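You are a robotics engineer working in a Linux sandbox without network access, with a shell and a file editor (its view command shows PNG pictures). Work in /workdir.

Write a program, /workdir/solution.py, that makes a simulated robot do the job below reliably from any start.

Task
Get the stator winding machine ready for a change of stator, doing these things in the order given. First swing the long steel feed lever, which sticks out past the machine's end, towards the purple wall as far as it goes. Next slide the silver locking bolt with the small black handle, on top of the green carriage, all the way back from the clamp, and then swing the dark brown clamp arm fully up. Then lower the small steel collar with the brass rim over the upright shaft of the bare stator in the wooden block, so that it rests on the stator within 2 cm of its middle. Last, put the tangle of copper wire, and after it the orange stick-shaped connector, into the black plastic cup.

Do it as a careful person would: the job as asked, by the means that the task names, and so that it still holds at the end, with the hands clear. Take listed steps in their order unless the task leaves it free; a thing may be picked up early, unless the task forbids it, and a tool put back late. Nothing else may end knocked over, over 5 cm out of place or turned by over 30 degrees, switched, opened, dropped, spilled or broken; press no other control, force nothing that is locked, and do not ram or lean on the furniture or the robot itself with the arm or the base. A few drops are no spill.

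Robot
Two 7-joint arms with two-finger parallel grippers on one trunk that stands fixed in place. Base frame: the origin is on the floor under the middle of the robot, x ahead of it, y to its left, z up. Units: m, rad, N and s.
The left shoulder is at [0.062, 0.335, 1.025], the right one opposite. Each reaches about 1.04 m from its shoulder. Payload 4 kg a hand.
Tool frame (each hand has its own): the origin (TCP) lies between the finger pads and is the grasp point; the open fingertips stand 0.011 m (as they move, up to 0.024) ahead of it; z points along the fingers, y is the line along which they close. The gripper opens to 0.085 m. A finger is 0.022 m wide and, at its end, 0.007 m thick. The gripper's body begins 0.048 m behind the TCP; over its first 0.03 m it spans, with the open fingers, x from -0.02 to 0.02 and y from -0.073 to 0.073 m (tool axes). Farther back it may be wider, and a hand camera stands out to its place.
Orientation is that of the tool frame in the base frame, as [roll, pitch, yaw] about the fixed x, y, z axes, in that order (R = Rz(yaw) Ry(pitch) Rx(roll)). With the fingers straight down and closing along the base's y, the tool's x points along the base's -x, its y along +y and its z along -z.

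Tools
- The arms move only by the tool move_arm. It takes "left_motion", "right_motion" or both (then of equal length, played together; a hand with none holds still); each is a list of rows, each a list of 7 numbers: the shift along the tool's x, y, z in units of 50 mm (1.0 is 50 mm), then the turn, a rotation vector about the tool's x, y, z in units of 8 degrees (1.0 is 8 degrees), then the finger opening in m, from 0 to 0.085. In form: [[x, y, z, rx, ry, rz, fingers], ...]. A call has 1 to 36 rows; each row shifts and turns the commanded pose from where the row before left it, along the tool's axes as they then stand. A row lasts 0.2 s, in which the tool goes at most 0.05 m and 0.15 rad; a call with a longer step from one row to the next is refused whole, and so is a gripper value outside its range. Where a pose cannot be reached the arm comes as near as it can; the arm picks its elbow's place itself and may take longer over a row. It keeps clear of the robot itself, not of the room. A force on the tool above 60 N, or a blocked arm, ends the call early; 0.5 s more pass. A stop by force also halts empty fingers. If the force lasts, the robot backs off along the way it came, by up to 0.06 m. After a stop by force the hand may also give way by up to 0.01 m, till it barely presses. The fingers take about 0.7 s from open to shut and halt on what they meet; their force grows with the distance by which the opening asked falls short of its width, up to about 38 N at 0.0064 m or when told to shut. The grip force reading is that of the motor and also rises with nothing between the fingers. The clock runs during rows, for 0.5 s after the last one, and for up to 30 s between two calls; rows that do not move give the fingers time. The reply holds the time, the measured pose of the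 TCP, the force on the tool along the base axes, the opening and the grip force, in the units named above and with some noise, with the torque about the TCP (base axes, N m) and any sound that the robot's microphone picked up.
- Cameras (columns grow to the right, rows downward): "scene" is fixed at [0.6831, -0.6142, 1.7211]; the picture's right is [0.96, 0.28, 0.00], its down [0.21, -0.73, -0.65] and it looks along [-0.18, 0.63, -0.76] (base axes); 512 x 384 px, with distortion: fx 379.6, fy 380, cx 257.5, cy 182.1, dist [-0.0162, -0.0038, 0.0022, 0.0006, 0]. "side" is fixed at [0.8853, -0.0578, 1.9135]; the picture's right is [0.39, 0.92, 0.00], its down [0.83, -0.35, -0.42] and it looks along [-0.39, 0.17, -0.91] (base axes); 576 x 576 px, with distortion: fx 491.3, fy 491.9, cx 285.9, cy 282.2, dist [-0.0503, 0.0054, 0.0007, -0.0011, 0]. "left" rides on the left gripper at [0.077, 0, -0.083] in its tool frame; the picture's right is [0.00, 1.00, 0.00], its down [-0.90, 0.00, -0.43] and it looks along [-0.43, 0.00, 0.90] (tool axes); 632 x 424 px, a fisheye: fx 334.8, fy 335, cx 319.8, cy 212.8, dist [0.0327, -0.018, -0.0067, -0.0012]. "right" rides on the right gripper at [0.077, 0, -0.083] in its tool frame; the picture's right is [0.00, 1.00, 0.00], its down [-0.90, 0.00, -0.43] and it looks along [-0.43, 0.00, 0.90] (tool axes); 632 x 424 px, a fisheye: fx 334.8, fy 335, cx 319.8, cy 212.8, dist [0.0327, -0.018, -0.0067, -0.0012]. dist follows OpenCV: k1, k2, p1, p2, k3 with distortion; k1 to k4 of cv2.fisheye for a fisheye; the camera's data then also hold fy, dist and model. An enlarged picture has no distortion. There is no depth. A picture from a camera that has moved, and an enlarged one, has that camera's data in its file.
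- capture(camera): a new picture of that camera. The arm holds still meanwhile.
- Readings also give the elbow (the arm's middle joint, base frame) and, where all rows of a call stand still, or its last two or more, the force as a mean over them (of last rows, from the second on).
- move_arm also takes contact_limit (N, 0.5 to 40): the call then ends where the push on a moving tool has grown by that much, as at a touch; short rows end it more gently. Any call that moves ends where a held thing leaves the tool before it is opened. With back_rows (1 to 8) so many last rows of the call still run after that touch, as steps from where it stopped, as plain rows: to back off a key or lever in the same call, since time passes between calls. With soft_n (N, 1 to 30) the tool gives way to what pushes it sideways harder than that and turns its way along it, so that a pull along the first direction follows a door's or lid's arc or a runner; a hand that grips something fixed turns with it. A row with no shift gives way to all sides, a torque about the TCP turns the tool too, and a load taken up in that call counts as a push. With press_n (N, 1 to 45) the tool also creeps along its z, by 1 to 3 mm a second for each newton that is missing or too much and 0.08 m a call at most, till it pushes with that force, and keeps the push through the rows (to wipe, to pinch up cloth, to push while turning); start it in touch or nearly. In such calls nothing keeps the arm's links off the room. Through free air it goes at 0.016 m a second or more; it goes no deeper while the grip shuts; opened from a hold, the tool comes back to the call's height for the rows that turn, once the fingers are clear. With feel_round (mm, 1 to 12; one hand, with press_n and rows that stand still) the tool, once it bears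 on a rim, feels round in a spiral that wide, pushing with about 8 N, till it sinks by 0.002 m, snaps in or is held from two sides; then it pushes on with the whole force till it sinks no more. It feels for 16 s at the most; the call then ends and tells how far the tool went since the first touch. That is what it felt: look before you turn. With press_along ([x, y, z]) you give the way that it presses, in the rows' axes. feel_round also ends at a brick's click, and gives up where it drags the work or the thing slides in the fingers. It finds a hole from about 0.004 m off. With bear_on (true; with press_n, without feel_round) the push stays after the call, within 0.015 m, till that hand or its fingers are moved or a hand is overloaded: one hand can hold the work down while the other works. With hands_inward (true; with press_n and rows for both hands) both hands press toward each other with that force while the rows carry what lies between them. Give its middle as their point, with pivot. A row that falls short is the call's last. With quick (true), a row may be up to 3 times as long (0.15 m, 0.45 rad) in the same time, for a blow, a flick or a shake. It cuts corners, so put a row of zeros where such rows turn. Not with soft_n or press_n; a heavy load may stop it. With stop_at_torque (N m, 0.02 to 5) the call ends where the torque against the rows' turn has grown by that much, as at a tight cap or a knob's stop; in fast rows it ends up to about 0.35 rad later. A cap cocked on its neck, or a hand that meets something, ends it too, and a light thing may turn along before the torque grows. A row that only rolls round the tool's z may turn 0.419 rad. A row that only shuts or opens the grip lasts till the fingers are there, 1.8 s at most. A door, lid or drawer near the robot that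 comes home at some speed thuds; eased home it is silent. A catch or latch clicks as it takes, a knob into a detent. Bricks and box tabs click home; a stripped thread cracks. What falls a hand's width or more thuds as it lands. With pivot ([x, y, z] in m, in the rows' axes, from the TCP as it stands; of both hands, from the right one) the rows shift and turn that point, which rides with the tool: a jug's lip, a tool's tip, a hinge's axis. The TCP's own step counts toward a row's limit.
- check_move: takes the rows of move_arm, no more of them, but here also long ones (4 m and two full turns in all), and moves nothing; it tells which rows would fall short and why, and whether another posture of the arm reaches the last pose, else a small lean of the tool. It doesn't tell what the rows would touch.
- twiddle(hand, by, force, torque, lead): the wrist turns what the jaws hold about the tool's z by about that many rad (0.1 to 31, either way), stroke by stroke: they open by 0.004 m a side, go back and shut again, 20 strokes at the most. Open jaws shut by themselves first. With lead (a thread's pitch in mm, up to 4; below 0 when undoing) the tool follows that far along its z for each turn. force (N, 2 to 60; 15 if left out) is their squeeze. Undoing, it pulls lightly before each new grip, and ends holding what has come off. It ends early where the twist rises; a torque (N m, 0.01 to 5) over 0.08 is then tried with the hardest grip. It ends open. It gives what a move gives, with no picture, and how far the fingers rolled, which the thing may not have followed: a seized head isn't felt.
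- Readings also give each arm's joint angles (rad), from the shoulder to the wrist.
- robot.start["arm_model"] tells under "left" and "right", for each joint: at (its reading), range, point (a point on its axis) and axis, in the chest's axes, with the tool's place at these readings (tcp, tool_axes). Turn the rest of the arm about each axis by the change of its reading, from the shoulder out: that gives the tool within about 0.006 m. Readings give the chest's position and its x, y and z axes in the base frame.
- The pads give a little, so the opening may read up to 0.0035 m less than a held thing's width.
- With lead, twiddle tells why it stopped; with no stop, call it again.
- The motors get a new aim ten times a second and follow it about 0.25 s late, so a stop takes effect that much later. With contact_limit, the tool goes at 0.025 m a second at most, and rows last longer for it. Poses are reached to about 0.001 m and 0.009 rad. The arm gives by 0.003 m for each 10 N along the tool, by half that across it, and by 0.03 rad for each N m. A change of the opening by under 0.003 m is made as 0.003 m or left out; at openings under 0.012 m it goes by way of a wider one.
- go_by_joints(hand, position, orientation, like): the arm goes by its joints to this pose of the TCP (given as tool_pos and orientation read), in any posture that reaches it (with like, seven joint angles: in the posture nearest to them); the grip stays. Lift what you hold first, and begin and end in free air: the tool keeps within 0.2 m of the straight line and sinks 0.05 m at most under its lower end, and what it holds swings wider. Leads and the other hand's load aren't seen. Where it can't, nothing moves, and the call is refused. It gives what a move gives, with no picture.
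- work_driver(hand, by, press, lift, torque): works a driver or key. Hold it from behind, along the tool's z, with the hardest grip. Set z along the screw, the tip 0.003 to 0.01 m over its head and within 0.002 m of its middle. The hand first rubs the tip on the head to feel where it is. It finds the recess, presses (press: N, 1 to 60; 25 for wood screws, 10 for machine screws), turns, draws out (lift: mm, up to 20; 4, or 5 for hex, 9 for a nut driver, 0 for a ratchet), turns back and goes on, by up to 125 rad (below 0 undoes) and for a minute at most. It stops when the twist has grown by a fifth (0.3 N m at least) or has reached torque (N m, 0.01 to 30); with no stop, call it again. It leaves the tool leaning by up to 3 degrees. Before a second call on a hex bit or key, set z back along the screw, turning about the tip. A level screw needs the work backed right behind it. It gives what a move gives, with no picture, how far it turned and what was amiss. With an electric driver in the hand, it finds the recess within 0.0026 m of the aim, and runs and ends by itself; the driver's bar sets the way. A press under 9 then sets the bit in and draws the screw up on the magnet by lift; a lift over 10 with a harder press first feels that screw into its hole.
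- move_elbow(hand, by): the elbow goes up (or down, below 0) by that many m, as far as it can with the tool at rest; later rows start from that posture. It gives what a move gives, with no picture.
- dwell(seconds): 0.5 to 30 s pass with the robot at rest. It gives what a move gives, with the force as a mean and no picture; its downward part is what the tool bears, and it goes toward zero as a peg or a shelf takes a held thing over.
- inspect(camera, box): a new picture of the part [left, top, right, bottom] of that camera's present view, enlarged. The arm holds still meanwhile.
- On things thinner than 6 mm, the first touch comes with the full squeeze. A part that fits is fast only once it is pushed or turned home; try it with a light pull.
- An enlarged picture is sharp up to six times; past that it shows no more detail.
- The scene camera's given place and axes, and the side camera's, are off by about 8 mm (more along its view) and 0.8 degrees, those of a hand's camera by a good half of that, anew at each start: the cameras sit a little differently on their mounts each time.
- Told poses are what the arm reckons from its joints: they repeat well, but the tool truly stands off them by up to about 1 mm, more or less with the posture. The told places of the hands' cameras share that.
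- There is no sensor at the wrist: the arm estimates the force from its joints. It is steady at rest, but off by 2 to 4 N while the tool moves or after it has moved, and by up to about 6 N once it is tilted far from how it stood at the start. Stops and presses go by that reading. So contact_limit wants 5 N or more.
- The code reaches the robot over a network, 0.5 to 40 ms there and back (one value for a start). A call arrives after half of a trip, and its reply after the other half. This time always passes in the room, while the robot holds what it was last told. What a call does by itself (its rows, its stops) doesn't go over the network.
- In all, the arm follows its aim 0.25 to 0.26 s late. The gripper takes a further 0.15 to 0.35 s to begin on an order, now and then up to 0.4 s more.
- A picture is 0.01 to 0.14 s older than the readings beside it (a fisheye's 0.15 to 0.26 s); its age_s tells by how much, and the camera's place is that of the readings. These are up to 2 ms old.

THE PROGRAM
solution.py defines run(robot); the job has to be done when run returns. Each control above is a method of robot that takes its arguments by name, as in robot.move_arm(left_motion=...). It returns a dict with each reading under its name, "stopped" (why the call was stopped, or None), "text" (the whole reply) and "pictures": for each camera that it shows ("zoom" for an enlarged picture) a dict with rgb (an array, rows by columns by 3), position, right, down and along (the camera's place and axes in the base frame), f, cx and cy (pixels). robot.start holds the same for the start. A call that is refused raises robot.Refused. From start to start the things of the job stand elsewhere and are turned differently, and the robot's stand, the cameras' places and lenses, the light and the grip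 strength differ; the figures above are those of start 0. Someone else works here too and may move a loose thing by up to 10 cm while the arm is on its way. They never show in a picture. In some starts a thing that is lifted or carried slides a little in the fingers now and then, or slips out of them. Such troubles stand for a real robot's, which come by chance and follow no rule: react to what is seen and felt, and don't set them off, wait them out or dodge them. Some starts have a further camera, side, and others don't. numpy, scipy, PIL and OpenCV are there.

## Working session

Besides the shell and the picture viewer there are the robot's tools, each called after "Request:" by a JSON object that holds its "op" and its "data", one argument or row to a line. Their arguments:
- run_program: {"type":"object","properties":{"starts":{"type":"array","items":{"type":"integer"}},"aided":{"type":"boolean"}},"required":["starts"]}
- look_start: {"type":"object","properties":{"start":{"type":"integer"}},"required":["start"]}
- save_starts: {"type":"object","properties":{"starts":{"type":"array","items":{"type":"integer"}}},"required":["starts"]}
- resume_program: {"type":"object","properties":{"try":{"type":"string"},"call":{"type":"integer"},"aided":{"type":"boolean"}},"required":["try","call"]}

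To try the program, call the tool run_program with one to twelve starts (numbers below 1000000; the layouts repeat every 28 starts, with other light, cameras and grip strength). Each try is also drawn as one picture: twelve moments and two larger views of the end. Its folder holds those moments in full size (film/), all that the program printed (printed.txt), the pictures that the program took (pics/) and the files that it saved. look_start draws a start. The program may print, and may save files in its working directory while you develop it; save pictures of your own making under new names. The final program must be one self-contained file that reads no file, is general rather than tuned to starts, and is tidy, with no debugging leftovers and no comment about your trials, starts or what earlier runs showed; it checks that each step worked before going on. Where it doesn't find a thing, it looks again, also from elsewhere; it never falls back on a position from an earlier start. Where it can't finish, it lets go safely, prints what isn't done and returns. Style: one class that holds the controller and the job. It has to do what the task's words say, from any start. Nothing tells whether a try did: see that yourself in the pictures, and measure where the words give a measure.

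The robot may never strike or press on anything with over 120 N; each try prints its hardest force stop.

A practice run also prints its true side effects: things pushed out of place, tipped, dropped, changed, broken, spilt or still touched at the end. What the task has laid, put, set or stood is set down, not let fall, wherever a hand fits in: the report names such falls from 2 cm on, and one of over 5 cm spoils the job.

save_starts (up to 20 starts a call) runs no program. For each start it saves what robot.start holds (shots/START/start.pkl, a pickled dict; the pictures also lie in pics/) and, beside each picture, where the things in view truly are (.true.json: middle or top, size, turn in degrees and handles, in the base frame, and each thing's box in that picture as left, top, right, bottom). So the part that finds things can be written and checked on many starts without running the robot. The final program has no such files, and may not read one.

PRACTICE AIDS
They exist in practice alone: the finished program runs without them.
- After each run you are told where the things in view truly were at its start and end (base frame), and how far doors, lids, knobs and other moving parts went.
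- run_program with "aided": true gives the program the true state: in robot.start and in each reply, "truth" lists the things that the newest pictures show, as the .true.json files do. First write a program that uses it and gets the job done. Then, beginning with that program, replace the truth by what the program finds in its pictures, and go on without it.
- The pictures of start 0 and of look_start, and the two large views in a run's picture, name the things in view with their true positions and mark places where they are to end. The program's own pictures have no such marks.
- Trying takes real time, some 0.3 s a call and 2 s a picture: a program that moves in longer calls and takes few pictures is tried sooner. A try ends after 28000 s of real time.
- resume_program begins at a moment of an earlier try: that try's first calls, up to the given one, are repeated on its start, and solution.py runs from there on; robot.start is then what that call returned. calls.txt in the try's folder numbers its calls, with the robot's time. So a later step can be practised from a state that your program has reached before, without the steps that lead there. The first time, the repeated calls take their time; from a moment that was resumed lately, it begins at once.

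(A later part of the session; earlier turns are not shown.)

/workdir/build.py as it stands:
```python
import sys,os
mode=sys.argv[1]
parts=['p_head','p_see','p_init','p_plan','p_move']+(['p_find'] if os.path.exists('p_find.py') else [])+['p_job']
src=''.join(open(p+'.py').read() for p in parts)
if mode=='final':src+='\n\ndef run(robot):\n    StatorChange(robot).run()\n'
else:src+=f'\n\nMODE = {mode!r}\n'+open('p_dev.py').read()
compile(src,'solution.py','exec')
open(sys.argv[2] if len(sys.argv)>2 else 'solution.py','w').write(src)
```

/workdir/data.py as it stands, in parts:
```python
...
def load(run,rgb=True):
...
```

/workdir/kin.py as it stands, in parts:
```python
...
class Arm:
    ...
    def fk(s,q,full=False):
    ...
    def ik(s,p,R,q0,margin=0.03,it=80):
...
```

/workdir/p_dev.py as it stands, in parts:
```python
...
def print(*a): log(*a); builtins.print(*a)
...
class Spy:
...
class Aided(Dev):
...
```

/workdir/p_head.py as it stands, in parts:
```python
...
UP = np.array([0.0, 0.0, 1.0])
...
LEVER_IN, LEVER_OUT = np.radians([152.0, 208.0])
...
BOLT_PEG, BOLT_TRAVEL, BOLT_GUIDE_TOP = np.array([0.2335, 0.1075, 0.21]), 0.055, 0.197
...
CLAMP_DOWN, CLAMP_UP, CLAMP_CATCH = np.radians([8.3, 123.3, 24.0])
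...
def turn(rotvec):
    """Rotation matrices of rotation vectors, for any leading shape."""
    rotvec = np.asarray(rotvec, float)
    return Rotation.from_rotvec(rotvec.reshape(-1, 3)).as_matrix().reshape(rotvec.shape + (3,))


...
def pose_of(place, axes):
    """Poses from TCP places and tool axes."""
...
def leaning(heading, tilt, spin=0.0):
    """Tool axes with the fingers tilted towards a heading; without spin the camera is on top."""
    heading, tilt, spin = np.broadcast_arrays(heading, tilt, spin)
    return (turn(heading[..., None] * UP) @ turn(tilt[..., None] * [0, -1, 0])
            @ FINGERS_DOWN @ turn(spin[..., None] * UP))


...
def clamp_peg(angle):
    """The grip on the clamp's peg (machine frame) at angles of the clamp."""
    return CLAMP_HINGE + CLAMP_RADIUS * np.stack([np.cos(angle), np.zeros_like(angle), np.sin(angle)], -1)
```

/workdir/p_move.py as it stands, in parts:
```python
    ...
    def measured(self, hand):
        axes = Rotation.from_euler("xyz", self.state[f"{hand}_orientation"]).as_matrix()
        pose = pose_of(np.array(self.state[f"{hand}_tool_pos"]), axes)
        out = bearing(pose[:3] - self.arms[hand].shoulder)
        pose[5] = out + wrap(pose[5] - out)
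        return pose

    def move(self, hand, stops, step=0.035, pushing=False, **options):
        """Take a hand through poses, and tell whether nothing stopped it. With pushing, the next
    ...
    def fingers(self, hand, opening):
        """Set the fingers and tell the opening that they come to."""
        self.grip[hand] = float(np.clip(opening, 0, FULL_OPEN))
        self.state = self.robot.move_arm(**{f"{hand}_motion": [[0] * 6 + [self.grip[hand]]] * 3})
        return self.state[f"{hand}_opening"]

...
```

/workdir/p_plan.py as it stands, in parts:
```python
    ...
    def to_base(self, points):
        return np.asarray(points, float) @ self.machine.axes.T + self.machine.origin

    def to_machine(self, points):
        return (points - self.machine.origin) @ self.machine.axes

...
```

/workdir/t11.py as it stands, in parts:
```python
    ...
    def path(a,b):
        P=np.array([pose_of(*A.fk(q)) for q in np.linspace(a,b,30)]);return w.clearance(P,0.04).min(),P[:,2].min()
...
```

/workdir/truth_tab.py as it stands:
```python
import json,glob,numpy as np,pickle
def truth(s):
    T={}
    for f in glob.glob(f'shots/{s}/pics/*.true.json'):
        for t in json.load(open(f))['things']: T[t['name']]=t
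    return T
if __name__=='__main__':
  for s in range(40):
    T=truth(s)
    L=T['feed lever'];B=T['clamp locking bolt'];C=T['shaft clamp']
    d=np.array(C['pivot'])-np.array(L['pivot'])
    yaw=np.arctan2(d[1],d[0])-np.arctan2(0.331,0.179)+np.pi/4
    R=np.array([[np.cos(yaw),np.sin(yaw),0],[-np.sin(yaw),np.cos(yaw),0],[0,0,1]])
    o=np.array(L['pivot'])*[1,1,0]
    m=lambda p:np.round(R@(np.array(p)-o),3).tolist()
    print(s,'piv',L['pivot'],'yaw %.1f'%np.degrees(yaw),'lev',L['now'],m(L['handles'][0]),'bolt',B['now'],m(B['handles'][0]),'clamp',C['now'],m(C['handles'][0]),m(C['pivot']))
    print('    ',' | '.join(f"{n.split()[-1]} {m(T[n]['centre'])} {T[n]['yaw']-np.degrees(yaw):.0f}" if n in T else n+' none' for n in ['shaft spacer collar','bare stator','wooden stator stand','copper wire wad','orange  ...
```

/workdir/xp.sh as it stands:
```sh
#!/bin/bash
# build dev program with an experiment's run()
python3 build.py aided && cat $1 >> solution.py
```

Request:
{"op": "run_program", "data": {
  "starts": [8,9,10],
  "aided": true
}}

```text
start 8: the program ran to its end; ended at 317 s after 189 calls; force stops 0; side effects: none; picture: runs/012_start8/film.png
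truly, at the start (base frame, m): feed lever middle [0.565, -0.142, 0.932], turned to 56.0 degrees (shut 0.0, open 56.0); clamp locking bolt middle [0.841, 0.195, 1.04], slid to 0.055 (shut 0.0, open 0.055); shaft clamp middle [0.879, 0.243, 1.025], turned to -0.0 degrees (shut 0.0, open 115.0); shaft spacer collar middle [0.683, 0.088, 0.865], turned -45.0 degrees; bare stator middle [0.531, -0.008, 0.981], turned -45.0 degrees; copper wire wad middle [0.67, 0.244, 0.855], turned -167.0 degrees; canopy black top [0.619, 0.116, 0.854], turned -45.0 degrees; orange lead connector middle [0.573, -0.132, 0.856], turned -45.0 degrees; wooden stator stand middle [0.531, -0.008, 0.9], turned 45.0 degrees; fan canopy middle [0.619, 0.116, 0.87], turned -45.0 degrees
truly, at the end (base frame, m): feed lever middle [0.638, -0.229, 0.932], turned to 0.0 degrees (shut 0.0, open 56.0); clamp locking bolt middle [0.753, 0.106, 1.04], slid to 0.0 (shut 0.0, open 0.055); shaft clamp middle [0.793, 0.157, 1.045], turned to 115.0 degrees (shut 0.0, open 115.0); shaft spacer collar middle [0.531, -0.008, 0.993], turned -62.0 degrees; bare stator middle [0.531, -0.008, 0.981], turned -45.0 degrees; copper wire wad middle [0.615, 0.113, 0.86], turned -156.0 degrees; canopy black top [0.62, 0.116, 0.854], turned -45.0 degrees; orange lead connector middle [0.627, 0.111, 0.871], turned -84.0 degrees
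truly, parts that move: feed lever turns from 0 (shut) to 56 (open) degrees: 56 at the start, -0 to 56 on the way, 0 at the end; clamp locking bolt slides from 0 (shut) to 55 (open) mm: 55 at the start, -0 to 55 on the way, 0 at the end; shaft clamp turns from 0 (shut) to 115 (open) degrees: -0 at the start, -0 to 115 on the way, 115 at the end; stator slide slides from 0 (shut) to 70 (open) mm: 70 at the start, -0 to 70 on the way, 0 at the end; winding flyer turns from 0 (shut) to 360 (open) degrees: 0 at the start, 0 to 0 on the way, 0 at the end

start 9: the program ran to its end; ended at 328 s after 189 calls; force stops 0; side effects: shaft collar was dropped, not set down; shaft spacer collar was let fall 7 cm into its place; picture: runs/012_start9/film.png
truly, at the start (base frame, m): feed lever middle [0.6, -0.107, 0.932], turned to 56.0 degrees (shut 0.0, open 56.0); clamp locking bolt middle [0.876, 0.23, 1.04], slid to 0.055 (shut 0.0, open 0.055); shaft clamp middle [0.914, 0.278, 1.025], turned to -0.0 degrees (shut 0.0, open 115.0); shaft spacer collar middle [0.73, 0.165, 0.865], turned -45.0 degrees; bare stator middle [0.578, 0.069, 0.981], turned -45.0 degrees; copper wire wad middle [0.72, 0.281, 0.855], turned -45.0 degrees; canopy black top [0.667, 0.193, 0.854], turned -45.0 degrees; orange lead connector middle [0.609, -0.097, 0.856], turned -45.0 degrees; wooden stator stand middle [0.578, 0.069, 0.9], turned 45.0 degrees; fan canopy middle [0.667, 0.193, 0.87], turned -45.0 degrees
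truly, at the end (base frame, m): feed lever middle [0.673, -0.193, 0.932], turned to -0.0 degrees (shut 0.0, open 56.0); clamp locking bolt middle [0.788, 0.142, 1.04], slid to 0.0 (shut 0.0, open 0.055); shaft clamp middle [0.828, 0.193, 1.045], turned to 115.0 degrees (shut 0.0, open 115.0); shaft spacer collar middle [0.578, 0.069, 0.993], turned -49.0 degrees; bare stator middle [0.578, 0.069, 0.981], turned -45.0 degrees; copper wire wad middle [0.68, 0.208, 0.859], turned -57.0 degrees; canopy black top [0.667, 0.193, 0.854], turned -45.0 degrees; orange lead connector middle [0.669, 0.185, 0.863], turned 95.0 degrees
truly, parts that move: feed lever turns from 0 (shut) to 56 (open) degrees: 56 at the start, -0 to 56 on the way, -0 at the end; clamp locking bolt slides from 0 (shut) to 55 (open) mm: 55 at the start, -0 to 55 on the way, 0 at the end; shaft clamp turns from 0 (shut) to 115 (open) degrees: -0 at the start, -0 to 115 on the way, 115 at the end; stator slide slides from 0 (shut) to 70 (open) mm: 70 at the start, -0 to 70 on the way, -0 at the end; winding flyer turns from 0 (shut) to 360 (open) degrees: 0 at the start, 0 to 0 on the way, 0 at the end

start 10: the program ran to its end; ended at 249 s after 145 calls; force stops 0; side effects: none; picture: runs/012_start10/film.png
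truly, at the start (base frame, m): feed lever middle [0.635, -0.142, 0.932], turned to 56.0 degrees (shut 0.0, open 56.0); clamp locking bolt middle [0.912, 0.195, 1.04], slid to 0.055 (shut 0.0, open 0.055); shaft clamp middle [0.949, 0.243, 1.025], turned to -0.0 degrees (shut 0.0, open 115.0); shaft spacer collar middle [0.751, 0.082, 0.865], turned -24.0 degrees; bare stator middle [0.612, 0.033, 0.981], turned -45.0 degrees; copper wire wad middle [0.754, 0.245, 0.855], turned -45.0 degrees; canopy black top [0.701, 0.157, 0.854], turned -45.0 degrees; orange lead connector middle [0.644, -0.132, 0.856], turned -45.0 degrees; wooden stator stand middle [0.612, 0.033, 0.9], turned 45.0 degrees
truly, at the end (base frame, m): feed lever middle [0.709, -0.228, 0.932], turned to 0.0 degrees (shut 0.0, open 56.0); clamp locking bolt middle [0.823, 0.107, 1.04], slid to 0.0 (shut 0.0, open 0.055); shaft clamp middle [0.9, 0.194, 1.025], turned to -0.0 degrees (shut 0.0, open 115.0); shaft spacer collar middle [0.612, 0.032, 0.993], turned 17.0 degrees; bare stator middle [0.612, 0.033, 0.981], turned -45.0 degrees; copper wire wad middle [0.763, 0.242, 0.855], turned -12.0 degrees; canopy black top [0.701, 0.157, 0.854], turned -45.0 degrees; orange lead connector middle [0.644, -0.132, 0.856], turned -45.0 degrees; fan canopy middle [0.701, 0.157, 0.87], turned -45.0 degrees; spanner middle [0.835, 0.22, 0.854], turned 45.0 degrees; stator slide middle [0.887, 0.127, 0.912], slid to -0.0 (shut 0.0, open 0.07); wooden stator stand middle [0.612, 0.033, 0.9], turned 45.0 degrees; machine oil bottle middle [1.018, 0.064, 0.917], turned -45.0 degrees; open ball bearing middle [0.87, -0.08, 0.948], turned -25.0 degrees; open ball bearing middle [0.87, -0.08, 0.928], turned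 -45.0 degrees; winding flyer middle [1.132, 0.367, 1.01], turned to 0.0 degrees (shut 0.0, open 360.0)
truly, parts that move: feed lever turns from 0 (shut) to 56 (open) degrees: 56 at the start, -0 to 56 on the way, 0 at the end; clamp locking bolt slides from 0 (shut) to 55 (open) mm: 55 at the start, -0 to 55 on the way, 0 at the end; shaft clamp turns from 0 (shut) to 115 (open) degrees: -0 at the start, -0 to 1.3 on the way, -0 at the end; stator slide slides from 0 (shut) to 70 (open) mm: 70 at the start, -0 to 70 on the way, -0 at the end; winding flyer turns from 0 (shut) to 360 (open) degrees: 0 at the start, 0 to 0 on the way, 0 at the end
Traceback (most recent call last):
  File "solution.py", line 829, in run
    job.run()
    ~~~~~~~^^
  File "solution.py", line 755, in run
    self.put_in_cup("wire")
    ~~~~~~~~~~~~~~~^^^^^^^^
  File "solution.py", line 726, in put_in_cup
    self.take(name)
    ~~~~~~~~~^^^^^^
  File "solution.py", line 654, in take
    raise RuntimeError(f"no hand can get at the {name}")
RuntimeError: no hand can get at the wire
```

```bash
cd /workdir && grep -v snap runs/012_start10/log.txt | cut -c1-200 | sed -n '38,120p'
```

```text
  [70] t133 l n6 [0.6753, 0.2726, 1.1796] F[-3.4, -1.4, -0.6] o0.0384 g0.2 q[-1.0, 0.7, -1.4, 1.4, 0.1, 0.8, 0.7]   
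  [71] t136 l n0 [0.6754, 0.2731, 1.1794] F[-6.2, -1.0, -0.9] o0.0384 g0.1 q[-1.1, 1.2, -1.6, 1.8, -0.6, 0.1, 0.4]   
  [72] t138 l n7 [0.8464, 0.2704, 1.0259] F[-6.2, -2.7, -0.8] o0.0384 g0.1 q[-0.8, 1.5, -1.4, 1.3, -0.4, 0.3, 0.5]   
  [73] t140 l n3 [0.8464, 0.2693, 1.025] F[-7.2, -2.2, 0.0] o0.0357 g0.0 q[-0.8, 1.5, -1.4, 1.3, -0.4, 0.3, 0.5]   
  [76] t144 l n2 [0.89, 0.2258, 1.0245] F[-6.3, -1.8, -1.3] o0.0357 g0.1 q[-0.6, 1.5, -1.4, 1.1, -0.4, 0.3, 0.5]   
  [77] t146 l n3 [0.8898, 0.2257, 1.0255] F[-6.1, -1.6, 1.5] o0.012 g21.9 q[-0.6, 1.5, -1.4, 1.1, -0.4, 0.3, 0.5]   
  [78] t147 l n3 [0.89, 0.2257, 1.0244] F[-6.8, -2.4, -0.8] o0.0164 g0.0 q[-0.6, 1.5, -1.4, 1.1, -0.4, 0.3, 0.5]   
  [79] t151 l n23 [0.8862, 0.2255, 1.0272] F[2.4, -0.7, -11.0] o0.0164 g5.3 q[-0.7, 1.6, -1.5, 1.2, -0.1, 0.2, 0.9] stopped in row 14 (left hand): the force on the tool changed by as much as   
  [80] t152 l n3 [0.8871, 0.2268, 1.0261] F[4.6, -0.1, -6.3] o0.012 g21.3 q[-0.7, 1.6, -1.5, 1.2, -0.1, 0.2, 0.9]   
  [81] t155 l n3 [0.8868, 0.2266, 1.0259] F[-6.1, -1.7, -0.6] o0.0403 g0.0 q[-0.6, 1.6, -1.5, 1.2, -0.1, 0.2, 0.9]   
  [82] t156 l n2 [0.8391, 0.2636, 1.0315] F[-4.9, -2.6, -1.2] o0.0403 g0.0 q[-0.8, 1.6, -1.5, 1.4, -0.1, 0.2, 0.9]   
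  [85] t159 l n7 [0.6746, 0.272, 1.179] F[-5.6, -2.0, -1.2] o0.0403 g0.1 q[-1.1, 1.2, -1.7, 1.8, -0.3, 0.0, 0.7]   
  [86] t165 l n0 [0.4851, 0.4888, 1.2054] F[-1.0, -1.0, -2.7] o0.0403 g0.1 q[-0.3, 0.2, 0.2, 1.1, -0.0, 1.7, 0.0]   
clamp end 11.639239810407066
  [87] t169 l n13 [0.7546, 0.1589, 1.1102] F[-4.1, -4.6, -0.9] o0.0403 g0.1 q[0.2, 0.4, -0.0, 1.5, -0.0, 0.2, 0.0]   
  [90] t174 l n19 [0.7811, 0.2077, 1.1056] F[-2.5, -1.2, -0.5] o0.0403 g0.0 q[-0.6, 1.0, -1.2, 1.0, 0.1, 1.0, 1.8]   
  [93] t179 l n9 [0.7269, 0.1313, 0.9449] F[-2.0, -1.3, -1.7] o0.0403 g0.0 q[-0.3, 0.9, -0.8, 1.2, 0.0, 0.8, 1.0]   
  [96] t183 l n12 [0.7013, 0.1786, 0.9636] F[-3.5, -1.9, -0.5] o0.0403 g0.0 q[-0.6, 0.9, -0.9, 1.7, -0.5, 0.3, 0.5]   
  [99] t188 l n20 [0.6899, 0.0971, 1.0494] F[-3.0, -1.5, -0.4] o0.0403 g0.1 q[0.7, 0.7, 0.5, 0.9, -0.0, 1.2, -1.7]   
plan collar left [ 0.7489  0.0878  0.8843  0.1791 -0.492  -1.2217] 0.006148028747029249 0.036000000000000004
  [102] t192 l n3 [0.6899, 0.0974, 1.0494] F[-3.2, -1.5, -0.4] o0.0363 g0.2 q[0.7, 0.7, 0.5, 0.9, -0.0, 1.2, -1.7]   
  [103] t200 l n34 [0.7494, 0.0884, 0.9643] F[-1.0, -0.2, -0.5] o0.0363 g0.0 q[0.0, 0.9, -0.3, 0.8, -0.2, 1.1, 1.1]   
  [106] t202 l n2 [0.7488, 0.0881, 0.9145] F[-2.1, -1.0, -0.4] o0.0363 g0.0 q[0.0, 1.0, -0.3, 0.9, -0.2, 1.0, 1.1]   
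  [109] t204 l n2 [0.7486, 0.0872, 0.8842] F[-1.3, -0.7, -0.1] o0.0363 g0.1 q[0.0, 1.0, -0.3, 0.9, -0.2, 1.0, 1.2]   
  [110] t206 l n3 [0.7486, 0.0873, 0.8844] F[-1.5, -1.0, -0.2] o0.0248 g21.2 q[0.0, 1.0, -0.3, 1.0, -0.2, 1.0, 1.2]   
  [113] t209 l n8 [0.7475, 0.0879, 0.9646] F[-1.2, -0.7, -2.5] o0.0248 g21.6 q[0.0, 0.9, -0.3, 0.8, -0.2, 1.1, 1.1]   
seat [ 0.6068  0.0355  1.0134  0.4572 -0.2561 -0.5204] 0.007
  [116] t214 l n16 [0.5724, 0.0557, 1.1083] F[-1.6, -1.2, -1.5] o0.0248 g21.8 q[0.4, 0.3, -0.1, 1.5, 0.0, 0.9, 0.0]   
  [119] t216 l n2 [0.6069, 0.036, 1.1079] F[-2.2, -1.5, -1.2] o0.0248 g22.3 q[0.4, 0.4, -0.1, 1.3, 0.1, 0.9, -0.0]   
  [120] t217 l n1 [0.6064, 0.0356, 1.095] F[-2.2, -1.4, -1.0] o0.0248 g21.9 q[0.4, 0.4, -0.1, 1.4, 0.1, 0.9, -0.0]   
  [121] t218 l n3 [0.6067, 0.0352, 1.0883] F[-1.9, -1.5, 0.5] o0.0248 g21.8 q[0.4, 0.4, -0.1, 1.4, 0.1, 0.8, -0.0] stopped in row 1 (left hand): the force on the tool changed by as much as w  
left above seat [-0.0001 -0.0003  0.0749]
  [122] t226 l n3 [0.6076, 0.0351, 1.0119] F[-1.5, -0.1, 0.0] o0.0248 g22.3 q[0.4, 0.4, -0.1, 1.5, 0.1, 0.6, -0.0] stopped in row 3 (left hand): it sank and bears again, or is held from two   ['the le
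time_s: 225.8
left_tool_pos: [0.6076, 0.0351, 1.0119]
left_orientation: [-3.136, -0.527, -0.52]
left_ft_force: [-1.5, -0.1, 0.0]
left_mean force: [-2.47, -1.12, 1.28]
left_torque: [0.06, -0.19, -0.08]
left_opening: 0.0248
left_gripper_force: 22.3
left_joint angles: [0.415, 0.442, -0.106, 1.545, 0.068, 0.63, -0.024]
left_elbow: [0.2261, 0.263, 1.4049]
right_tool_pos: [0.4859, -0.4873, 1.2061]
right_orientation: [3.136, -0.147, -0.354]
right_ft_force: [-0.7, -0.4, 0.4]
right_mean force: [-0.83, -0.32, 0.42]
right_torque: [-0.14, 0.04, 0.07]
right_opening: 0.0496
right_gripper_force: 0.0
right_jo
felt [ 0.0008 -0.0004 -0.0015]
  [123] t226 l n1 [0.6077, 0.0351, 1.0119] F[-1.7, -0.1, 2.0] o0.0248 g21.8 q[0.4, 0.4, -0.1, 1.5, 0.1, 0.6, -0.0]   
left above seat [ 0.0009 -0.0004 -0.0015]
  [126] t229 l n3 [0.607, 0.0352, 1.0103] F[-2.6, -2.0, -0.2] o0.0451 g0.1 q[0.4, 0.4, -0.1, 1.6, 0.1, 0.6, -0.0]   
  [127] t230 l n3 [0.607, 0.0357, 1.1008] F[-1.6, -1.7, -0.5] o0.0451 g0.0 q[0.4, 0.4, -0.1, 1.3, 0.1, 0.9, -0.0]   
plan wire left [ 0.7482  0.246   0.8776  0.4297 -0.0758 -0.1745] 0.0018905380108813364 0.036000000000000004
  [130] t233 l n3 [0.6072, 0.0355, 1.1007] F[-1.9, -1.8, -0.3] o0.0363 g0.0 q[0.4, 0.4, -0.1, 1.3, 0.1, 0.9, -0.0]   
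  [131] t236 l n12 [0.7183, 0.2505, 0.9567] F[-3.0, -1.9, -0.2] o0.0363 g0.1 q[0.1, 0.6, -0.0, 1.4, -0.1, 0.7, 0.1]   
  [134] t238 l n2 [0.7361, 0.2484, 0.9078] F[-2.0, -2.4, 0.3] o0.0363 g0.0 q[0.1, 0.7, -0.0, 1.4, -0.0, 0.6, 0.1]   
  [137] t241 l n2 [0.7476, 0.2456, 0.88] F[-5.8, -2.6, 2.7] o0.0363 g1.1 q[0.1, 0.8, 0.0, 1.3, -0.0, 0.6, 0.1]   
  [138] t242 l n3 [0.7495, 0.245, 0.8859] F[-4.1, -1.1, 8.4] o0.0 g11.7 q[0.1, 0.8, 0.0, 1.3, -0.0, 0.6, 0.1]   
  [141] t244 l n8 [0.7379, 0.2487, 0.9037] F[-1.9, -2.9, -0.8] o0.0 g15.9 q[0.1, 0.7, -0.0, 1.4, -0.0, 0.6, 0.1] stopped in row 3 (left hand): the held thing left the tool; the commanded p  
plan wire left [ 0.7482  0.246   0.8776  0.4297 -0.0758 -0.1745] 0.0018905380108813364 0.036000000000000004
  [142] t247 l n3 [0.7381, 0.2488, 0.9034] F[-2.0, -2.6, -0.9] o0.0359 g0.1 q[0.1, 0.7, -0.0, 1.4, -0.0, 0.6, 0.1]   
  [143] t248 l n2 [0.7158, 0.2517, 0.9573] F[-1.8, -2.4, -0.1] o0.0359 g0.0 q[0.1, 0.6, -0.0, 1.4, -0.0, 0.7, 0.1]   
MOVED wire [ 0.009 -0.003  0.   ]
Traceback (most recent call last):
  File "solution.py", line 829, in run
    job.run()
    ~~~~~~~^^
  File "solution.py", line 755, in run
    self.put_in_cup("wire")
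    ~~~~~~~~~~~~~~~^^^^^^^^
  File "solution.py", line 726, in put_in_cup
    self.take(name)
    ~~~~~~~~~^^^^^^
  File "solution.py", line 654, in take
    raise RuntimeError(f"no hand can get at the {name}")
RuntimeError: no hand can get at the wire

cpu 7.394273014
```

```bash
cd /workdir && grep -n -A14 "^seat" runs/012_start9/log.txt | cut -c1-620; grep -h -B8 -A3 "clamp end" runs/012_start[89]/log.txt | grep -v snap | cut -c1-200
```

```text
92:seat [ 0.572   0.0727  1.0206  0.4545 -0.2667 -0.5245] 0.007
93-  [116] t210 l n15 [0.536, 0.0932, 1.1155] F[3.9, 1.6, -0.3] o0.0231 g20.5 q[0.2, 0.2, -0.3, 1.6, 0.0, 0.9, 0.1]   
94-  [118] snap 28 left ['fit_collar', 'run', 'run']
95-  [119] t212 l n2 [0.5725, 0.0728, 1.1151] F[2.2, 0.5, -1.1] o0.0231 g20.7 q[0.2, 0.3, -0.3, 1.5, 0.0, 0.9, 0.0]   
96-  [120] t213 l n1 [0.5712, 0.0726, 1.1004] F[2.6, 2.6, -0.4] o0.0231 g20.9 q[0.3, 0.3, -0.2, 1.5, 0.1, 0.8, 0.0]   
97-  [121] t214 l n3 [0.5721, 0.0724, 1.0952] F[1.8, 2.0, -0.2] o0.0231 g21.1 q[0.3, 0.3, -0.3, 1.5, 0.1, 0.8, 0.0] stopped in row 1 (left hand): the force on the tool changed by as much as w  
98-left above seat [ 0.0001 -0.0003  0.0746]
99-  [122] t232 l n3 [0.5733, 0.0727, 1.095] F[0.0, 2.3, 6.8] o0.0231 g20.5 q[0.2, 0.3, -0.3, 1.5, 0.1, 0.8, 0.0]   ['the left tool went since the first touch']
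100-time_s: 231.7
101-left_tool_pos: [0.5733, 0.0727, 1.095]
102-left_orientation: [-3.141, -0.534, -0.535]
103-left_ft_force: [0.0, 2.3, 6.8]
104-left_mean force: [1.95, 1.07, 6.38]
105-left_torque: [-0.24, 0.16, -0.51]
106-left_opening: 0.0231
  [78] t148 l n3 [0.8175, 0.226, 1.0237] F[-0.2, -0.9, 0.2] o0.0176 g0.0 q[-0.8, 1.6, -1.5, 1.4, -0.5, 0.1, 0.6]   
  [79] t153 l n23 [0.7645, 0.1719, 1.0556] F[4.8, -0.2, 4.6] o0.0182 g2.7 q[-0.8, 1.5, -1.5, 1.7, 0.4, -0.1, 1.4]   
  [80] t155 l n3 [0.7666, 0.1745, 1.0568] F[9.4, 0.9, 5.3] o0.0122 g27.8 q[-0.8, 1.5, -1.5, 1.7, 0.4, -0.1, 1.4]   
  [81] t157 l n3 [0.7667, 0.1746, 1.0569] F[0.4, -2.6, -0.3] o0.0403 g0.2 q[-0.8, 1.5, -1.5, 1.7, 0.4, -0.1, 1.4]   
  [82] t158 l n2 [0.7185, 0.2115, 1.0532] F[0.0, -1.3, -0.2] o0.0403 g0.0 q[-0.9, 1.5, -1.5, 1.8, 0.4, -0.1, 1.4]   
  [85] t161 l n6 [0.6042, 0.2724, 1.1796] F[1.0, -1.4, 0.0] o0.0403 g0.1 q[-1.3, 1.2, -1.8, 2.0, 0.3, 0.0, 1.2]   
  [86] t168 l n0 [0.4832, 0.489, 1.2043] F[-1.0, -1.0, 0.6] o0.0403 g0.1 q[-0.3, 0.2, 0.1, 1.1, -0.0, 1.7, 0.0]   
clamp end 127.04556479967191
  [87] t171 l n12 [0.685, 0.1595, 1.1126] F[-1.6, -1.0, -0.1] o0.0403 g0.0 q[0.2, 0.3, -0.0, 1.8, -0.0, 0.1, 0.0]   
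  [90] t177 l n19 [0.712, 0.2086, 1.1048] F[-1.5, -1.1, 0.6] o0.0403 g0.0 q[-0.7, 0.9, -1.3, 1.2, 0.1, 0.8, 1.8]   
--
  [78] t143 l n3 [0.8541, 0.261, 1.0248] F[3.1, 1.0, -1.6] o0.0165 g0.1 q[-0.8, 1.5, -1.4, 1.3, -0.5, 0.3, 0.5]   
  [79] t148 l n23 [0.7993, 0.2085, 1.0553] F[9.1, 2.6, 3.9] o0.0187 g2.8 q[-0.8, 1.6, -1.6, 1.5, 0.4, 0.0, 1.5]   
  [80] t150 l n3 [0.8014, 0.211, 1.0564] F[11.5, 2.9, 3.1] o0.0121 g20.7 q[-0.8, 1.6, -1.6, 1.5, 0.4, 0.0, 1.5]   
  [81] t152 l n3 [0.8014, 0.2111, 1.0563] F[4.6, -0.7, -1.0] o0.0407 g0.1 q[-0.8, 1.6, -1.6, 1.5, 0.4, 0.1, 1.5]   
  [82] t153 l n2 [0.7547, 0.2482, 1.0533] F[4.1, 0.9, -2.3] o0.0407 g0.0 q[-0.9, 1.6, -1.6, 1.7, 0.4, 0.1, 1.5]   
  [85] t156 l n6 [0.6395, 0.3075, 1.1801] F[1.9, 1.0, -1.1] o0.0407 g0.1 q[-1.3, 1.3, -1.8, 1.9, 0.2, 0.2, 1.3]   
  [86] t166 l n0 [0.4872, 0.4805, 1.2045] F[2.1, 1.5, -0.5] o0.0405 g0.1 q[-0.2, 0.2, 0.2, 1.1, -0.0, 1.7, 0.0]   
clamp end 127.67699953547837
  [87] t169 l n14 [0.7182, 0.1895, 1.1105] F[2.6, 1.9, 0.0] o0.0407 g0.0 q[0.2, 0.3, -0.0, 1.7, 0.0, 0.2, -0.0]   
  [90] t175 l n19 [0.7445, 0.2405, 1.1046] F[2.9, 2.0, -0.8] o0.0407 g0.0 q[-0.7, 0.9, -1.3, 1.2, 0.2, 0.9, 1.8]   
```

```bash
cd /workdir && cat > e6.py <<'E'
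def run(robot):
    j=Aided(Spy(robot));j.state=robot.dwell(seconds=0.5)
    j.machine=SimpleNamespace(origin=np.array([0.7525,-0.117,0.85]),axes=turn(np.pi/4*UP),lever=LEVER_OUT,bolt=BOLT_TRAVEL,clamp=CLAMP_DOWN)
    h='left';j.grip[h]=0.017
    def P(du,dw,roll=0.):
        return pose_of(j.to_base(clamp_peg(CLAMP_DOWN)+[du,0,dw]),j.machine.axes@turn(np.array([0,-1,0])*(CLAMP_DOWN+roll-np.pi/2))@leaning(-np.pi/2,np.pi/2))
    for d in np.arange(0.005,0.046,0.005):
        g=P(-0.15*d,d);j.move(h,[g],pushing=True)
        m=j.measured(h);F=np.array(j.state['left_ft_force'])@j.machine.axes
        print('%.3f'%d,np.round((j.to_machine(m[:3])-clamp_peg(CLAMP_DOWN))*1000,1),np.round(F,1),np.round(np.array(j.state['left_torque'])@j.machine.axes,2),j.state['left_opening'],j.state['left_joint angles'],str(j.state['stopped'])[:60])
        if m[2]-1.025>0.012 or j.state['stopped']:return
E
./xp.sh e6.py; sed -n 76,80p runs/012_start10/calls.txt | cut -c1-150
```

```text
76 144.1 s move_arm
77 145.6 s move_arm
78 147.3 s move_arm
79 150.6 s move_arm
80 152.1 s move_arm
```

Request:
{"op": "resume_program", "data": {
  "try": "012_start10",
  "call": 78
}}

```text
start 10: the program ran to its end; ended at 155 s after 9 calls; force stops 0; side effects: clamp is still touched; picture: runs/013_start10/film.png
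truly, at the start (base frame, m): feed lever middle [0.635, -0.142, 0.932], turned to 56.0 degrees (shut 0.0, open 56.0); clamp locking bolt middle [0.912, 0.195, 1.04], slid to 0.055 (shut 0.0, open 0.055); shaft clamp middle [0.949, 0.243, 1.025], turned to -0.0 degrees (shut 0.0, open 115.0); shaft spacer collar middle [0.751, 0.082, 0.865], turned -24.0 degrees; bare stator middle [0.612, 0.033, 0.981], turned -45.0 degrees; copper wire wad middle [0.754, 0.245, 0.855], turned -45.0 degrees; canopy black top [0.701, 0.157, 0.854], turned -45.0 degrees; orange lead connector middle [0.644, -0.132, 0.856], turned -45.0 degrees; wooden stator stand middle [0.612, 0.033, 0.9], turned 45.0 degrees
truly, at the end (base frame, m): feed lever middle [0.709, -0.228, 0.932], turned to -0.0 degrees (shut 0.0, open 56.0); clamp locking bolt middle [0.823, 0.107, 1.04], slid to 0.0 (shut 0.0, open 0.055); shaft clamp middle [0.9, 0.194, 1.025], turned to 1.0 degrees (shut 0.0, open 115.0); shaft spacer collar middle [0.751, 0.082, 0.865], turned -24.0 degrees; bare stator middle [0.612, 0.033, 0.981], turned -45.0 degrees; copper wire wad middle [0.754, 0.245, 0.855], turned -45.0 degrees; canopy black top [0.701, 0.157, 0.854], turned -45.0 degrees; orange lead connector middle [0.644, -0.132, 0.856], turned -45.0 degrees; stator slide middle [0.887, 0.127, 0.912], slid to -0.0 (shut 0.0, open 0.07); spanner middle [0.835, 0.22, 0.854], turned 45.0 degrees; machine oil bottle middle [1.018, 0.064, 0.917], turned -45.0 degrees; fan canopy middle [0.701, 0.157, 0.87], turned -45.0 degrees; winding flyer middle [1.132, 0.367, 1.01], turned to 0.0 degrees (shut 0.0, open 360.0); open ball bearing middle [0.87, -0.08, 0.948], turned -25.0 degrees; part-used varnish bottle middle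 [1.066, -0.033, 0.984], turned -135.0 degrees; open ball bearing middle [0.87, -0.08, 0.928], turned -45.0 degrees
truly, parts that move: feed lever turns from 0 (shut) to 56 (open) degrees: 56 at the start, -0 to 56 on the way, -0 at the end; clamp locking bolt slides from 0 (shut) to 55 (open) mm: 55 at the start, -0 to 55 on the way, 0 at the end; shaft clamp turns from 0 (shut) to 115 (open) degrees: -0 at the start, -0 to 1.7 on the way, 1 at the end; stator slide slides from 0 (shut) to 70 (open) mm: 70 at the start, -0 to 70 on the way, -0 at the end; winding flyer turns from 0 (shut) to 360 (open) degrees: 0 at the start, 0 to 0 on the way, 0 at the end
0.005 [-0.7 -0.3  3.1] [-5.4  2.2 -3.8] [-0.15 -0.25  0.46] 0.0168 [-0.637, 1.506, -1.417, 1.127, -0.452, 0.316, 0.492] None
0.010 [-1.1 -0.5  4.9] [ -4.6   0.9 -12. ] [-0.06 -0.23  0.44] 0.0189 [-0.637, 1.497, -1.41, 1.131, -0.454, 0.314, 0.483] None
0.015 [-0.7 -0.3  6.4] [ -4.    0.9 -17.9] [ 0.01 -0.23  0.54] 0.0204 [-0.634, 1.487, -1.398, 1.121, -0.459, 0.332, 0.464] None
0.020 [-0.7 -0.3  6.5] [ -2.9  -1.2 -18.5] [-0.08 -0.24  0.62] 0.0204 [-0.634, 1.485, -1.396, 1.121, -0.463, 0.332, 0.457] None
0.025 [-0.6 -0.3  6.6] [ -2.8   1.  -18.2] [-0.04 -0.27  0.42] 0.0204 [-0.634, 1.484, -1.395, 1.121, -0.464, 0.332, 0.45] None
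0.030 [-0.5 -0.4  6.6] [ -1.7  -0.1 -18.7] [-0.11 -0.3   0.47] 0.0204 [-0.634, 1.482, -1.393, 1.122, -0.468, 0.33, 0.445] None
0.035 [-0.5 -0.4  6.7] [ -0.6  -0.4 -19.1] [-0.18 -0.3   0.49] 0.0208 [-0.635, 1.482, -1.395, 1.126, -0.468, 0.325, 0.442] None
0.040 [-0.5 -0.4  5.4] [ -3.3   2.1 -11.5] [-0.18 -0.25  0.67] 0.0191 [-0.634, 1.484, -1.391, 1.124, -0.475, 0.326, 0.44] stopped in row 1 (left hand): the arm was blocked (hand on s
```

```bash
cd /workdir && cat > t12.py <<'E'
exec(open('t2.py').read().split("if __name__")[0])
from kin import Arm
M=np.array([1.1636,1.1636,0.9302,0.6781,0.6781,0.5,1.25])
def caps(A,q,F=UP):
    p,R,P,X=A.fk(q,True);sh,el,wr=P[1],P[3],P[5]
    C=np.array([sh+(el-sh)*0.237,sh+(el-sh)*0.68,el+(wr-el)*0.374,el+(wr-el)*0.87,wr+(p-wr)*0.21,wr+(p-wr)*0.44,wr+(p-wr)*0.72])
    g=np.array([sum(np.cross(C[k]-P[j],M[k]*9.81*UP)@X[j] for k in range(max(j-1,0),7)) for j in range(7)])
    f=np.array([np.cross(p-P[j],F)@X[j] for j in range(7)])
    lim=np.array([39,39,39,39,9,9,9.]);return np.minimum((np.sign(f)*lim-g)/f,99)
S=pickle.load(open(f'shots/0/start.pkl','rb'));A=Arm(S,'left')
if __name__=='__main__':
  for q in ([-0.154,0.946,0.098,1.473,-2.058,1.243,1.031],[-0.634,1.485,-1.396,1.121,-0.463,0.332,0.457],[-0.8,1.5,-1.4,1.3,-0.5,0.3,0.5],[-0.8,1.6,-1.5,1.4,-0.5,0.1,0.6]):print(caps(A,np.array(q)).round(1))
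  print(sorted({tuple(truth(s)['feed lever']['pivot'][:2]) for s in range(28)}))
  for o in([0.7525,-0.117],):
    for hd in(-10,-25,-45,-55):
      for tilt in(70,90):
        AX=turn(np.pi/4*UP);p=AX@clamp_peg(CLAMP_DOWN)+o[0]*np.eye(3)[0]+o[1]*np.eye(3)[1]+0.85*UP
        R=leaning(np.radians(hd),np.radians(tilt),-np.pi/2)
        out=[]
        for q0 in([-0.5,1.2,-0.9,1.2,-0.8,0.5,0.5],[-0.7,1.5,-1.4,1.2,-0.5,0.3,0.5],[-0.7,1.8,-2.0,1.2,0,0.3,0.5]):
            q,e=A.ik(p,R,q0);c=caps(A,q);out.append(f'{e:.3f} q2 {q[1]:.2f} F{c.min():.0f}@{c.argmin()+1}')
        print(hd,tilt,out)
E
python3 t12.py
```

```text
[ nan 17.4 99.  79.8 37.1 24.7 99. ]
[ nan 21.2 44.4 99.  82.1 77.4 99. ]
[ nan 29.7 41.5 99.  95.2 60.7 99. ]
[ nan 31.8 40.3 99.  99.  46.1 99. ]
[(0.612, -0.187), (0.647, -0.152), (0.647, -0.081), (0.682, -0.187), (0.682, -0.117), (0.682, -0.116), (0.682, -0.046), (0.718, -0.152), (0.718, -0.081), (0.753, -0.117), (0.753, -0.116)]
-10 70 ['0.000 q2 1.34 Fnan@1', '0.000 q2 1.34 Fnan@1', '0.000 q2 1.32 Fnan@1']
-10 90 ['0.000 q2 1.92 Fnan@1', '0.000 q2 1.90 Fnan@1', '0.000 q2 1.85 Fnan@1']
-25 70 ['0.000 q2 1.15 Fnan@1', '0.000 q2 1.10 Fnan@1', '0.000 q2 1.08 Fnan@1']
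-25 90 ['0.000 q2 1.87 Fnan@1', '0.000 q2 1.79 Fnan@1', '0.000 q2 1.70 Fnan@1']
-45 70 ['0.000 q2 1.07 Fnan@1', '0.000 q2 1.12 Fnan@1', '0.000 q2 1.18 Fnan@1']
-45 90 ['0.000 q2 1.40 Fnan@1', '0.000 q2 1.50 Fnan@1', '0.000 q2 1.57 Fnan@1']
-55 70 ['0.000 q2 1.16 Fnan@1', '0.000 q2 1.21 Fnan@1', '0.000 q2 1.29 Fnan@1']
-55 90 ['0.000 q2 1.38 Fnan@1', '0.000 q2 1.47 Fnan@1', '0.000 q2 1.57 Fnan@1']/workdir/t12.py:9: RuntimeWarning: invalid value encountered in divide
  lim=np.array([39,39,39,39,9,9,9.]);return np.minimum((np.sign(f)*lim-g)/f,99)
```

```bash
cd /workdir && cat > t13.py <<'E'
exec(open('t12.py').read().split("if __name__=='__main__':\n  for q")[0].replace("np.minimum((np.sign(f)*lim-g)/f,99)","np.nan_to_num(np.minimum((np.sign(f)*lim-g)/(f+1e-12),99),nan=99)+np.eye(7)[0]*99"))
AX=turn(np.pi/4*UP)
for o in([0.7525,-0.117],[0.718,-0.152],[0.682,-0.187],[0.718,-0.081],[0.682,-0.046]):
    p=AX@clamp_peg(CLAMP_DOWN)+[*o,0.85];print(o)
    for hd in(-10,-25,-45):
      out=[]
      for tilt in(75,90,105):
        R=leaning(np.radians(hd),np.radians(tilt),-np.pi/2);res=[]
        for q3 in np.linspace(-0.8,-2.2,15):
            A.lim[2]=[q3-0.031,q3+0.031]
            q,e=A.ik(p,R,[-0.7,1.5,q3,1.2,-0.5,0.3,0.5]);c=caps(A,q)
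            if e<0.001:res.append((round(c.min()),int(c.argmin()+1),round(q3,1).item(),round(q[1],2).item()))
        out.append(max(res) if res else None)
      print(hd,out)
E
python3 t13.py 2>&1 | grep -v Warn
```

```text
[0.7525, -0.117]
-10 [(21, 2, -1.2, 1.17), (22, 2, -1.4, 1.48), (21, 2, -1.4, 1.66)]
-25 [(23, 2, -1.3, 1.26), (24, 2, -1.3, 1.42), (23, 2, -1.4, 1.65)]
-45 [(20, 2, -1.2, 1.28), (21, 2, -1.3, 1.46), (20, 2, -1.4, 1.65)]
[0.718, -0.152]
-10 [(24, 2, -1.3, 1.21), (24, 5, -1.8, 1.78), (24, 2, -1.4, 1.67)]
-25 [(27, 2, -1.3, 1.22), (28, 2, -1.3, 1.4), (27, 2, -1.4, 1.66)]
-45 [(26, 2, -1.3, 1.29), (27, 2, -1.4, 1.49), (26, 2, -1.7, 1.82)]
[0.682, -0.187]
-10 [(26, 2, -1.2, 1.11), (24, 5, -2.0, 1.94), (26, 2, -1.9, 2.06)]
-25 [(32, 2, -1.4, 1.26), (32, 2, -1.3, 1.38), (32, 2, -1.6, 1.83)]
-45 [(32, 2, -1.3, 1.25), (28, 6, -1.6, 1.62), (31, 2, -1.9, 1.98)]
[0.718, -0.081]
-10 [(27, 2, -1.4, 1.27), (26, 5, -1.4, 1.47), (27, 2, -1.5, 1.75)]
-25 [(30, 2, -1.5, 1.36), (31, 2, -1.5, 1.55), (29, 2, -1.5, 1.73)]
-45 [(26, 2, -1.3, 1.3), (27, 2, -1.3, 1.44), (26, 2, -1.5, 1.71)]
[0.682, -0.046]
-10 [(33, 2, -1.3, 1.16), (31, 2, -1.1, 1.22), (32, 2, -1.8, 2.01)]
-25 [(37, 2, -1.3, 1.2), (39, 2, -1.5, 1.55), (37, 2, -1.6, 1.82)]
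-45 [(33, 2, -1.3, 1.28), (35, 2, -1.4, 1.49), (33, 2, -1.6, 1.77)]
```

```bash
cd /workdir && cat > e6.py <<'E'
def run(robot):
    j=Aided(Spy(robot));j.state=robot.dwell(seconds=0.5)
    j.machine=SimpleNamespace(origin=np.array([0.7525,-0.117,0.85]),axes=turn(np.pi/4*UP),lever=LEVER_OUT,bolt=BOLT_TRAVEL,clamp=CLAMP_DOWN)
    h='left'
    def P(du,dw,roll=0.):
        return pose_of(j.to_base(clamp_peg(CLAMP_DOWN)+[du,0,dw]),j.machine.axes@turn(np.array([0,-1,0])*(CLAMP_DOWN+roll-np.pi/2))@leaning(-np.pi/2,np.pi/2))
    def show(t):
        m=j.measured(h);F=np.array(j.state['left_ft_force'])@j.machine.axes
        print(t,np.round((j.to_machine(m[:3])-clamp_peg(CLAMP_DOWN))*1000,1),np.round(F,1),j.state['left_opening'],j.state.get('heard'),str(j.state['stopped'])[:60])
    j.fingers(h,0.036)
    for rows in (8,5,3,2,1):
        j.move(h,[P(0,0)])
        j.move(h,[P(-0.004,0.026)],step=0.0264/rows+1e-4,pushing=True);show(rows)
        if j.measured(h)[2]-1.025>0.022:return
E
./xp.sh e6.py
```

```text
(no output)
```

Request:
{"op": "resume_program", "data": {
  "try": "012_start10",
  "call": 78
}}

```text
start 10: the program ran to its end; ended at 164 s after 12 calls; force stops 0; side effects: clamp is still touched; picture: runs/014_start10/film.png
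truly, at the start (base frame, m): feed lever middle [0.635, -0.142, 0.932], turned to 56.0 degrees (shut 0.0, open 56.0); clamp locking bolt middle [0.912, 0.195, 1.04], slid to 0.055 (shut 0.0, open 0.055); shaft clamp middle [0.949, 0.243, 1.025], turned to -0.0 degrees (shut 0.0, open 115.0); shaft spacer collar middle [0.751, 0.082, 0.865], turned -24.0 degrees; bare stator middle [0.612, 0.033, 0.981], turned -45.0 degrees; copper wire wad middle [0.754, 0.245, 0.855], turned -45.0 degrees; canopy black top [0.701, 0.157, 0.854], turned -45.0 degrees; orange lead connector middle [0.644, -0.132, 0.856], turned -45.0 degrees; wooden stator stand middle [0.612, 0.033, 0.9], turned 45.0 degrees
truly, at the end (base frame, m): feed lever middle [0.709, -0.228, 0.932], turned to -0.0 degrees (shut 0.0, open 56.0); clamp locking bolt middle [0.823, 0.107, 1.04], slid to 0.0 (shut 0.0, open 0.055); shaft clamp middle [0.9, 0.194, 1.025], turned to 1.1 degrees (shut 0.0, open 115.0); shaft spacer collar middle [0.751, 0.082, 0.865], turned -24.0 degrees; bare stator middle [0.612, 0.033, 0.981], turned -45.0 degrees; copper wire wad middle [0.754, 0.245, 0.855], turned -45.0 degrees; canopy black top [0.701, 0.157, 0.854], turned -45.0 degrees; orange lead connector middle [0.644, -0.132, 0.856], turned -45.0 degrees; stator slide middle [0.887, 0.127, 0.912], slid to -0.0 (shut 0.0, open 0.07); spanner middle [0.835, 0.22, 0.854], turned 45.0 degrees; machine oil bottle middle [1.018, 0.064, 0.917], turned -45.0 degrees; fan canopy middle [0.701, 0.157, 0.87], turned -45.0 degrees; winding flyer middle [1.132, 0.367, 1.01], turned to 0.0 degrees (shut 0.0, open 360.0); open ball bearing middle [0.87, -0.08, 0.948], turned -25.0 degrees; varnish bottle cap middle [1.066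, -0.033, 1.113], turned -135.0 degrees; part-used varnish bottle middle [1.066, -0.033, 0.984], turned -135.0 degrees
truly, parts that move: feed lever turns from 0 (shut) to 56 (open) degrees: 56 at the start, 0 to 56 on the way, -0 at the end; clamp locking bolt slides from 0 (shut) to 55 (open) mm: 55 at the start, 0 to 55 on the way, 0 at the end; shaft clamp turns from 0 (shut) to 115 (open) degrees: -0 at the start, -0 to 1.8 on the way, 1.1 at the end; stator slide slides from 0 (shut) to 70 (open) mm: 0 at the start, 0 to 0 on the way, -0 at the end; winding flyer turns from 0 (shut) to 360 (open) degrees: 0 at the start, 0 to 0 on the way, 0 at the end
8 [-2.3 -0.3 16.1] [ -2.6   1.8 -19.3] 0.0397 None None
5 [-3.  -0.3 15.6] [ -4.1  -0.1 -17. ] 0.0397 None None
3 [-2.3 -0.4 16.1] [ -3.   -0.1 -18.9] 0.0397 None None
2 [-2.6 -0.5 15.1] [ -3.5   1.3 -14. ] 0.0389 None None
1 [-1.9 -0.4 14.9] [ -3.3   0.5 -13.8] 0.0389 None None
```

```bash
cd /workdir && python3 - <<'E'
s=open('e6.py').read()
s=s[:s.index("    for rows in")]+'''    for top in (0.032,0.038,0.044,0.049):
        j.move(h,[P(0,0)])
        j.move(h,[P(-0.15*top,top),P(-0.005,0.028)],step=0.05,pushing=True);show(top)
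        if j.measured(h)[2]-1.025>0.022:return
'''
open('e6.py','w').write(s)
E
./xp.sh e6.py; python3 - <<'E'
import sys;sys.path.insert(0,'/workdir')
import os;os.chdir('/workdir')
from truth_tab import truth
from collections import defaultdict
d=defaultdict(list)
for s in range(28):d[tuple(round(x,2) for x in truth(s)['feed lever']['pivot'][:2])].append(s)
print(dict(d))
E
```

```text
{(0.68, -0.12): [0, 6, 7, 8, 13, 22, 25], (0.72, -0.08): [1, 9, 16, 20, 24, 27], (0.72, -0.15): [2, 4, 23], (0.65, -0.15): [3, 11, 21], (0.75, -0.12): [5, 10], (0.65, -0.08): [12, 14, 19, 26], (0.68, -0.05): [15], (0.68, -0.19): [17], (0.61, -0.19): [18]}
```

Request:
{"op": "resume_program", "data": {
  "try": "012_start10",
  "call": 78
}}

```text
start 10: the program ran to its end; ended at 160 s after 10 calls; force stops 0; side effects: clamp is still touched; picture: runs/015_start10/film.png
truly, at the start (base frame, m): feed lever middle [0.635, -0.142, 0.932], turned to 56.0 degrees (shut 0.0, open 56.0); clamp locking bolt middle [0.912, 0.195, 1.04], slid to 0.055 (shut 0.0, open 0.055); shaft clamp middle [0.949, 0.243, 1.025], turned to -0.0 degrees (shut 0.0, open 115.0); shaft spacer collar middle [0.751, 0.082, 0.865], turned -24.0 degrees; bare stator middle [0.612, 0.033, 0.981], turned -45.0 degrees; copper wire wad middle [0.754, 0.245, 0.855], turned -45.0 degrees; canopy black top [0.701, 0.157, 0.854], turned -45.0 degrees; orange lead connector middle [0.644, -0.132, 0.856], turned -45.0 degrees; wooden stator stand middle [0.612, 0.033, 0.9], turned 45.0 degrees
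truly, at the end (base frame, m): feed lever middle [0.709, -0.228, 0.932], turned to -0.0 degrees (shut 0.0, open 56.0); clamp locking bolt middle [0.823, 0.107, 1.04], slid to -0.0 (shut 0.0, open 0.055); shaft clamp middle [0.9, 0.194, 1.025], turned to 1.5 degrees (shut 0.0, open 115.0); shaft spacer collar middle [0.751, 0.082, 0.865], turned -24.0 degrees; bare stator middle [0.612, 0.033, 0.981], turned -45.0 degrees; copper wire wad middle [0.754, 0.245, 0.855], turned -45.0 degrees; canopy black top [0.701, 0.157, 0.854], turned -45.0 degrees; orange lead connector middle [0.644, -0.132, 0.856], turned -45.0 degrees; stator slide middle [0.887, 0.127, 0.912], slid to -0.0 (shut 0.0, open 0.07); spanner middle [0.835, 0.22, 0.854], turned 45.0 degrees; machine oil bottle middle [1.018, 0.064, 0.917], turned -45.0 degrees; fan canopy middle [0.701, 0.157, 0.87], turned -45.0 degrees; winding flyer middle [1.132, 0.367, 1.01], turned to 0.0 degrees (shut 0.0, open 360.0); open ball bearing middle [0.87, -0.08, 0.948], turned -25.0 degrees; varnish bottle cap middle [1.066, -0.033, 1.113], turned -135.0 degrees; part-used varnish bottle middle [1.066, -0.033, 0.984], turned -135.0 degrees
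truly, parts that move: feed lever turns from 0 (shut) to 56 (open) degrees: 56 at the start, 0 to 56 on the way, -0 at the end; clamp locking bolt slides from 0 (shut) to 55 (open) mm: 55 at the start, 0 to 55 on the way, -0 at the end; shaft clamp turns from 0 (shut) to 115 (open) degrees: -0 at the start, -0 to 1.8 on the way, 1.5 at the end; stator slide slides from 0 (shut) to 70 (open) mm: 0 at the start, 0 to 0 on the way, -0 at the end; winding flyer turns from 0 (shut) to 360 (open) degrees: 0 at the start, 0 to 0 on the way, 0 at the end
0.032 [-2.7 -0.3 15.9] [ -2.8  -0.6 -17.3] 0.0397 None None
0.038 [-3.  -0.5 16.2] [ -3.    1.9 -19.1] 0.0399 None None
0.044 [-2.3 -1.3 15.1] [ -1.9  -1.1 -14.2] 0.0389 None None
0.049 [-1.6 -0.1 15.7] [ -2.3   0.4 -15. ] 0.0393 None None
```

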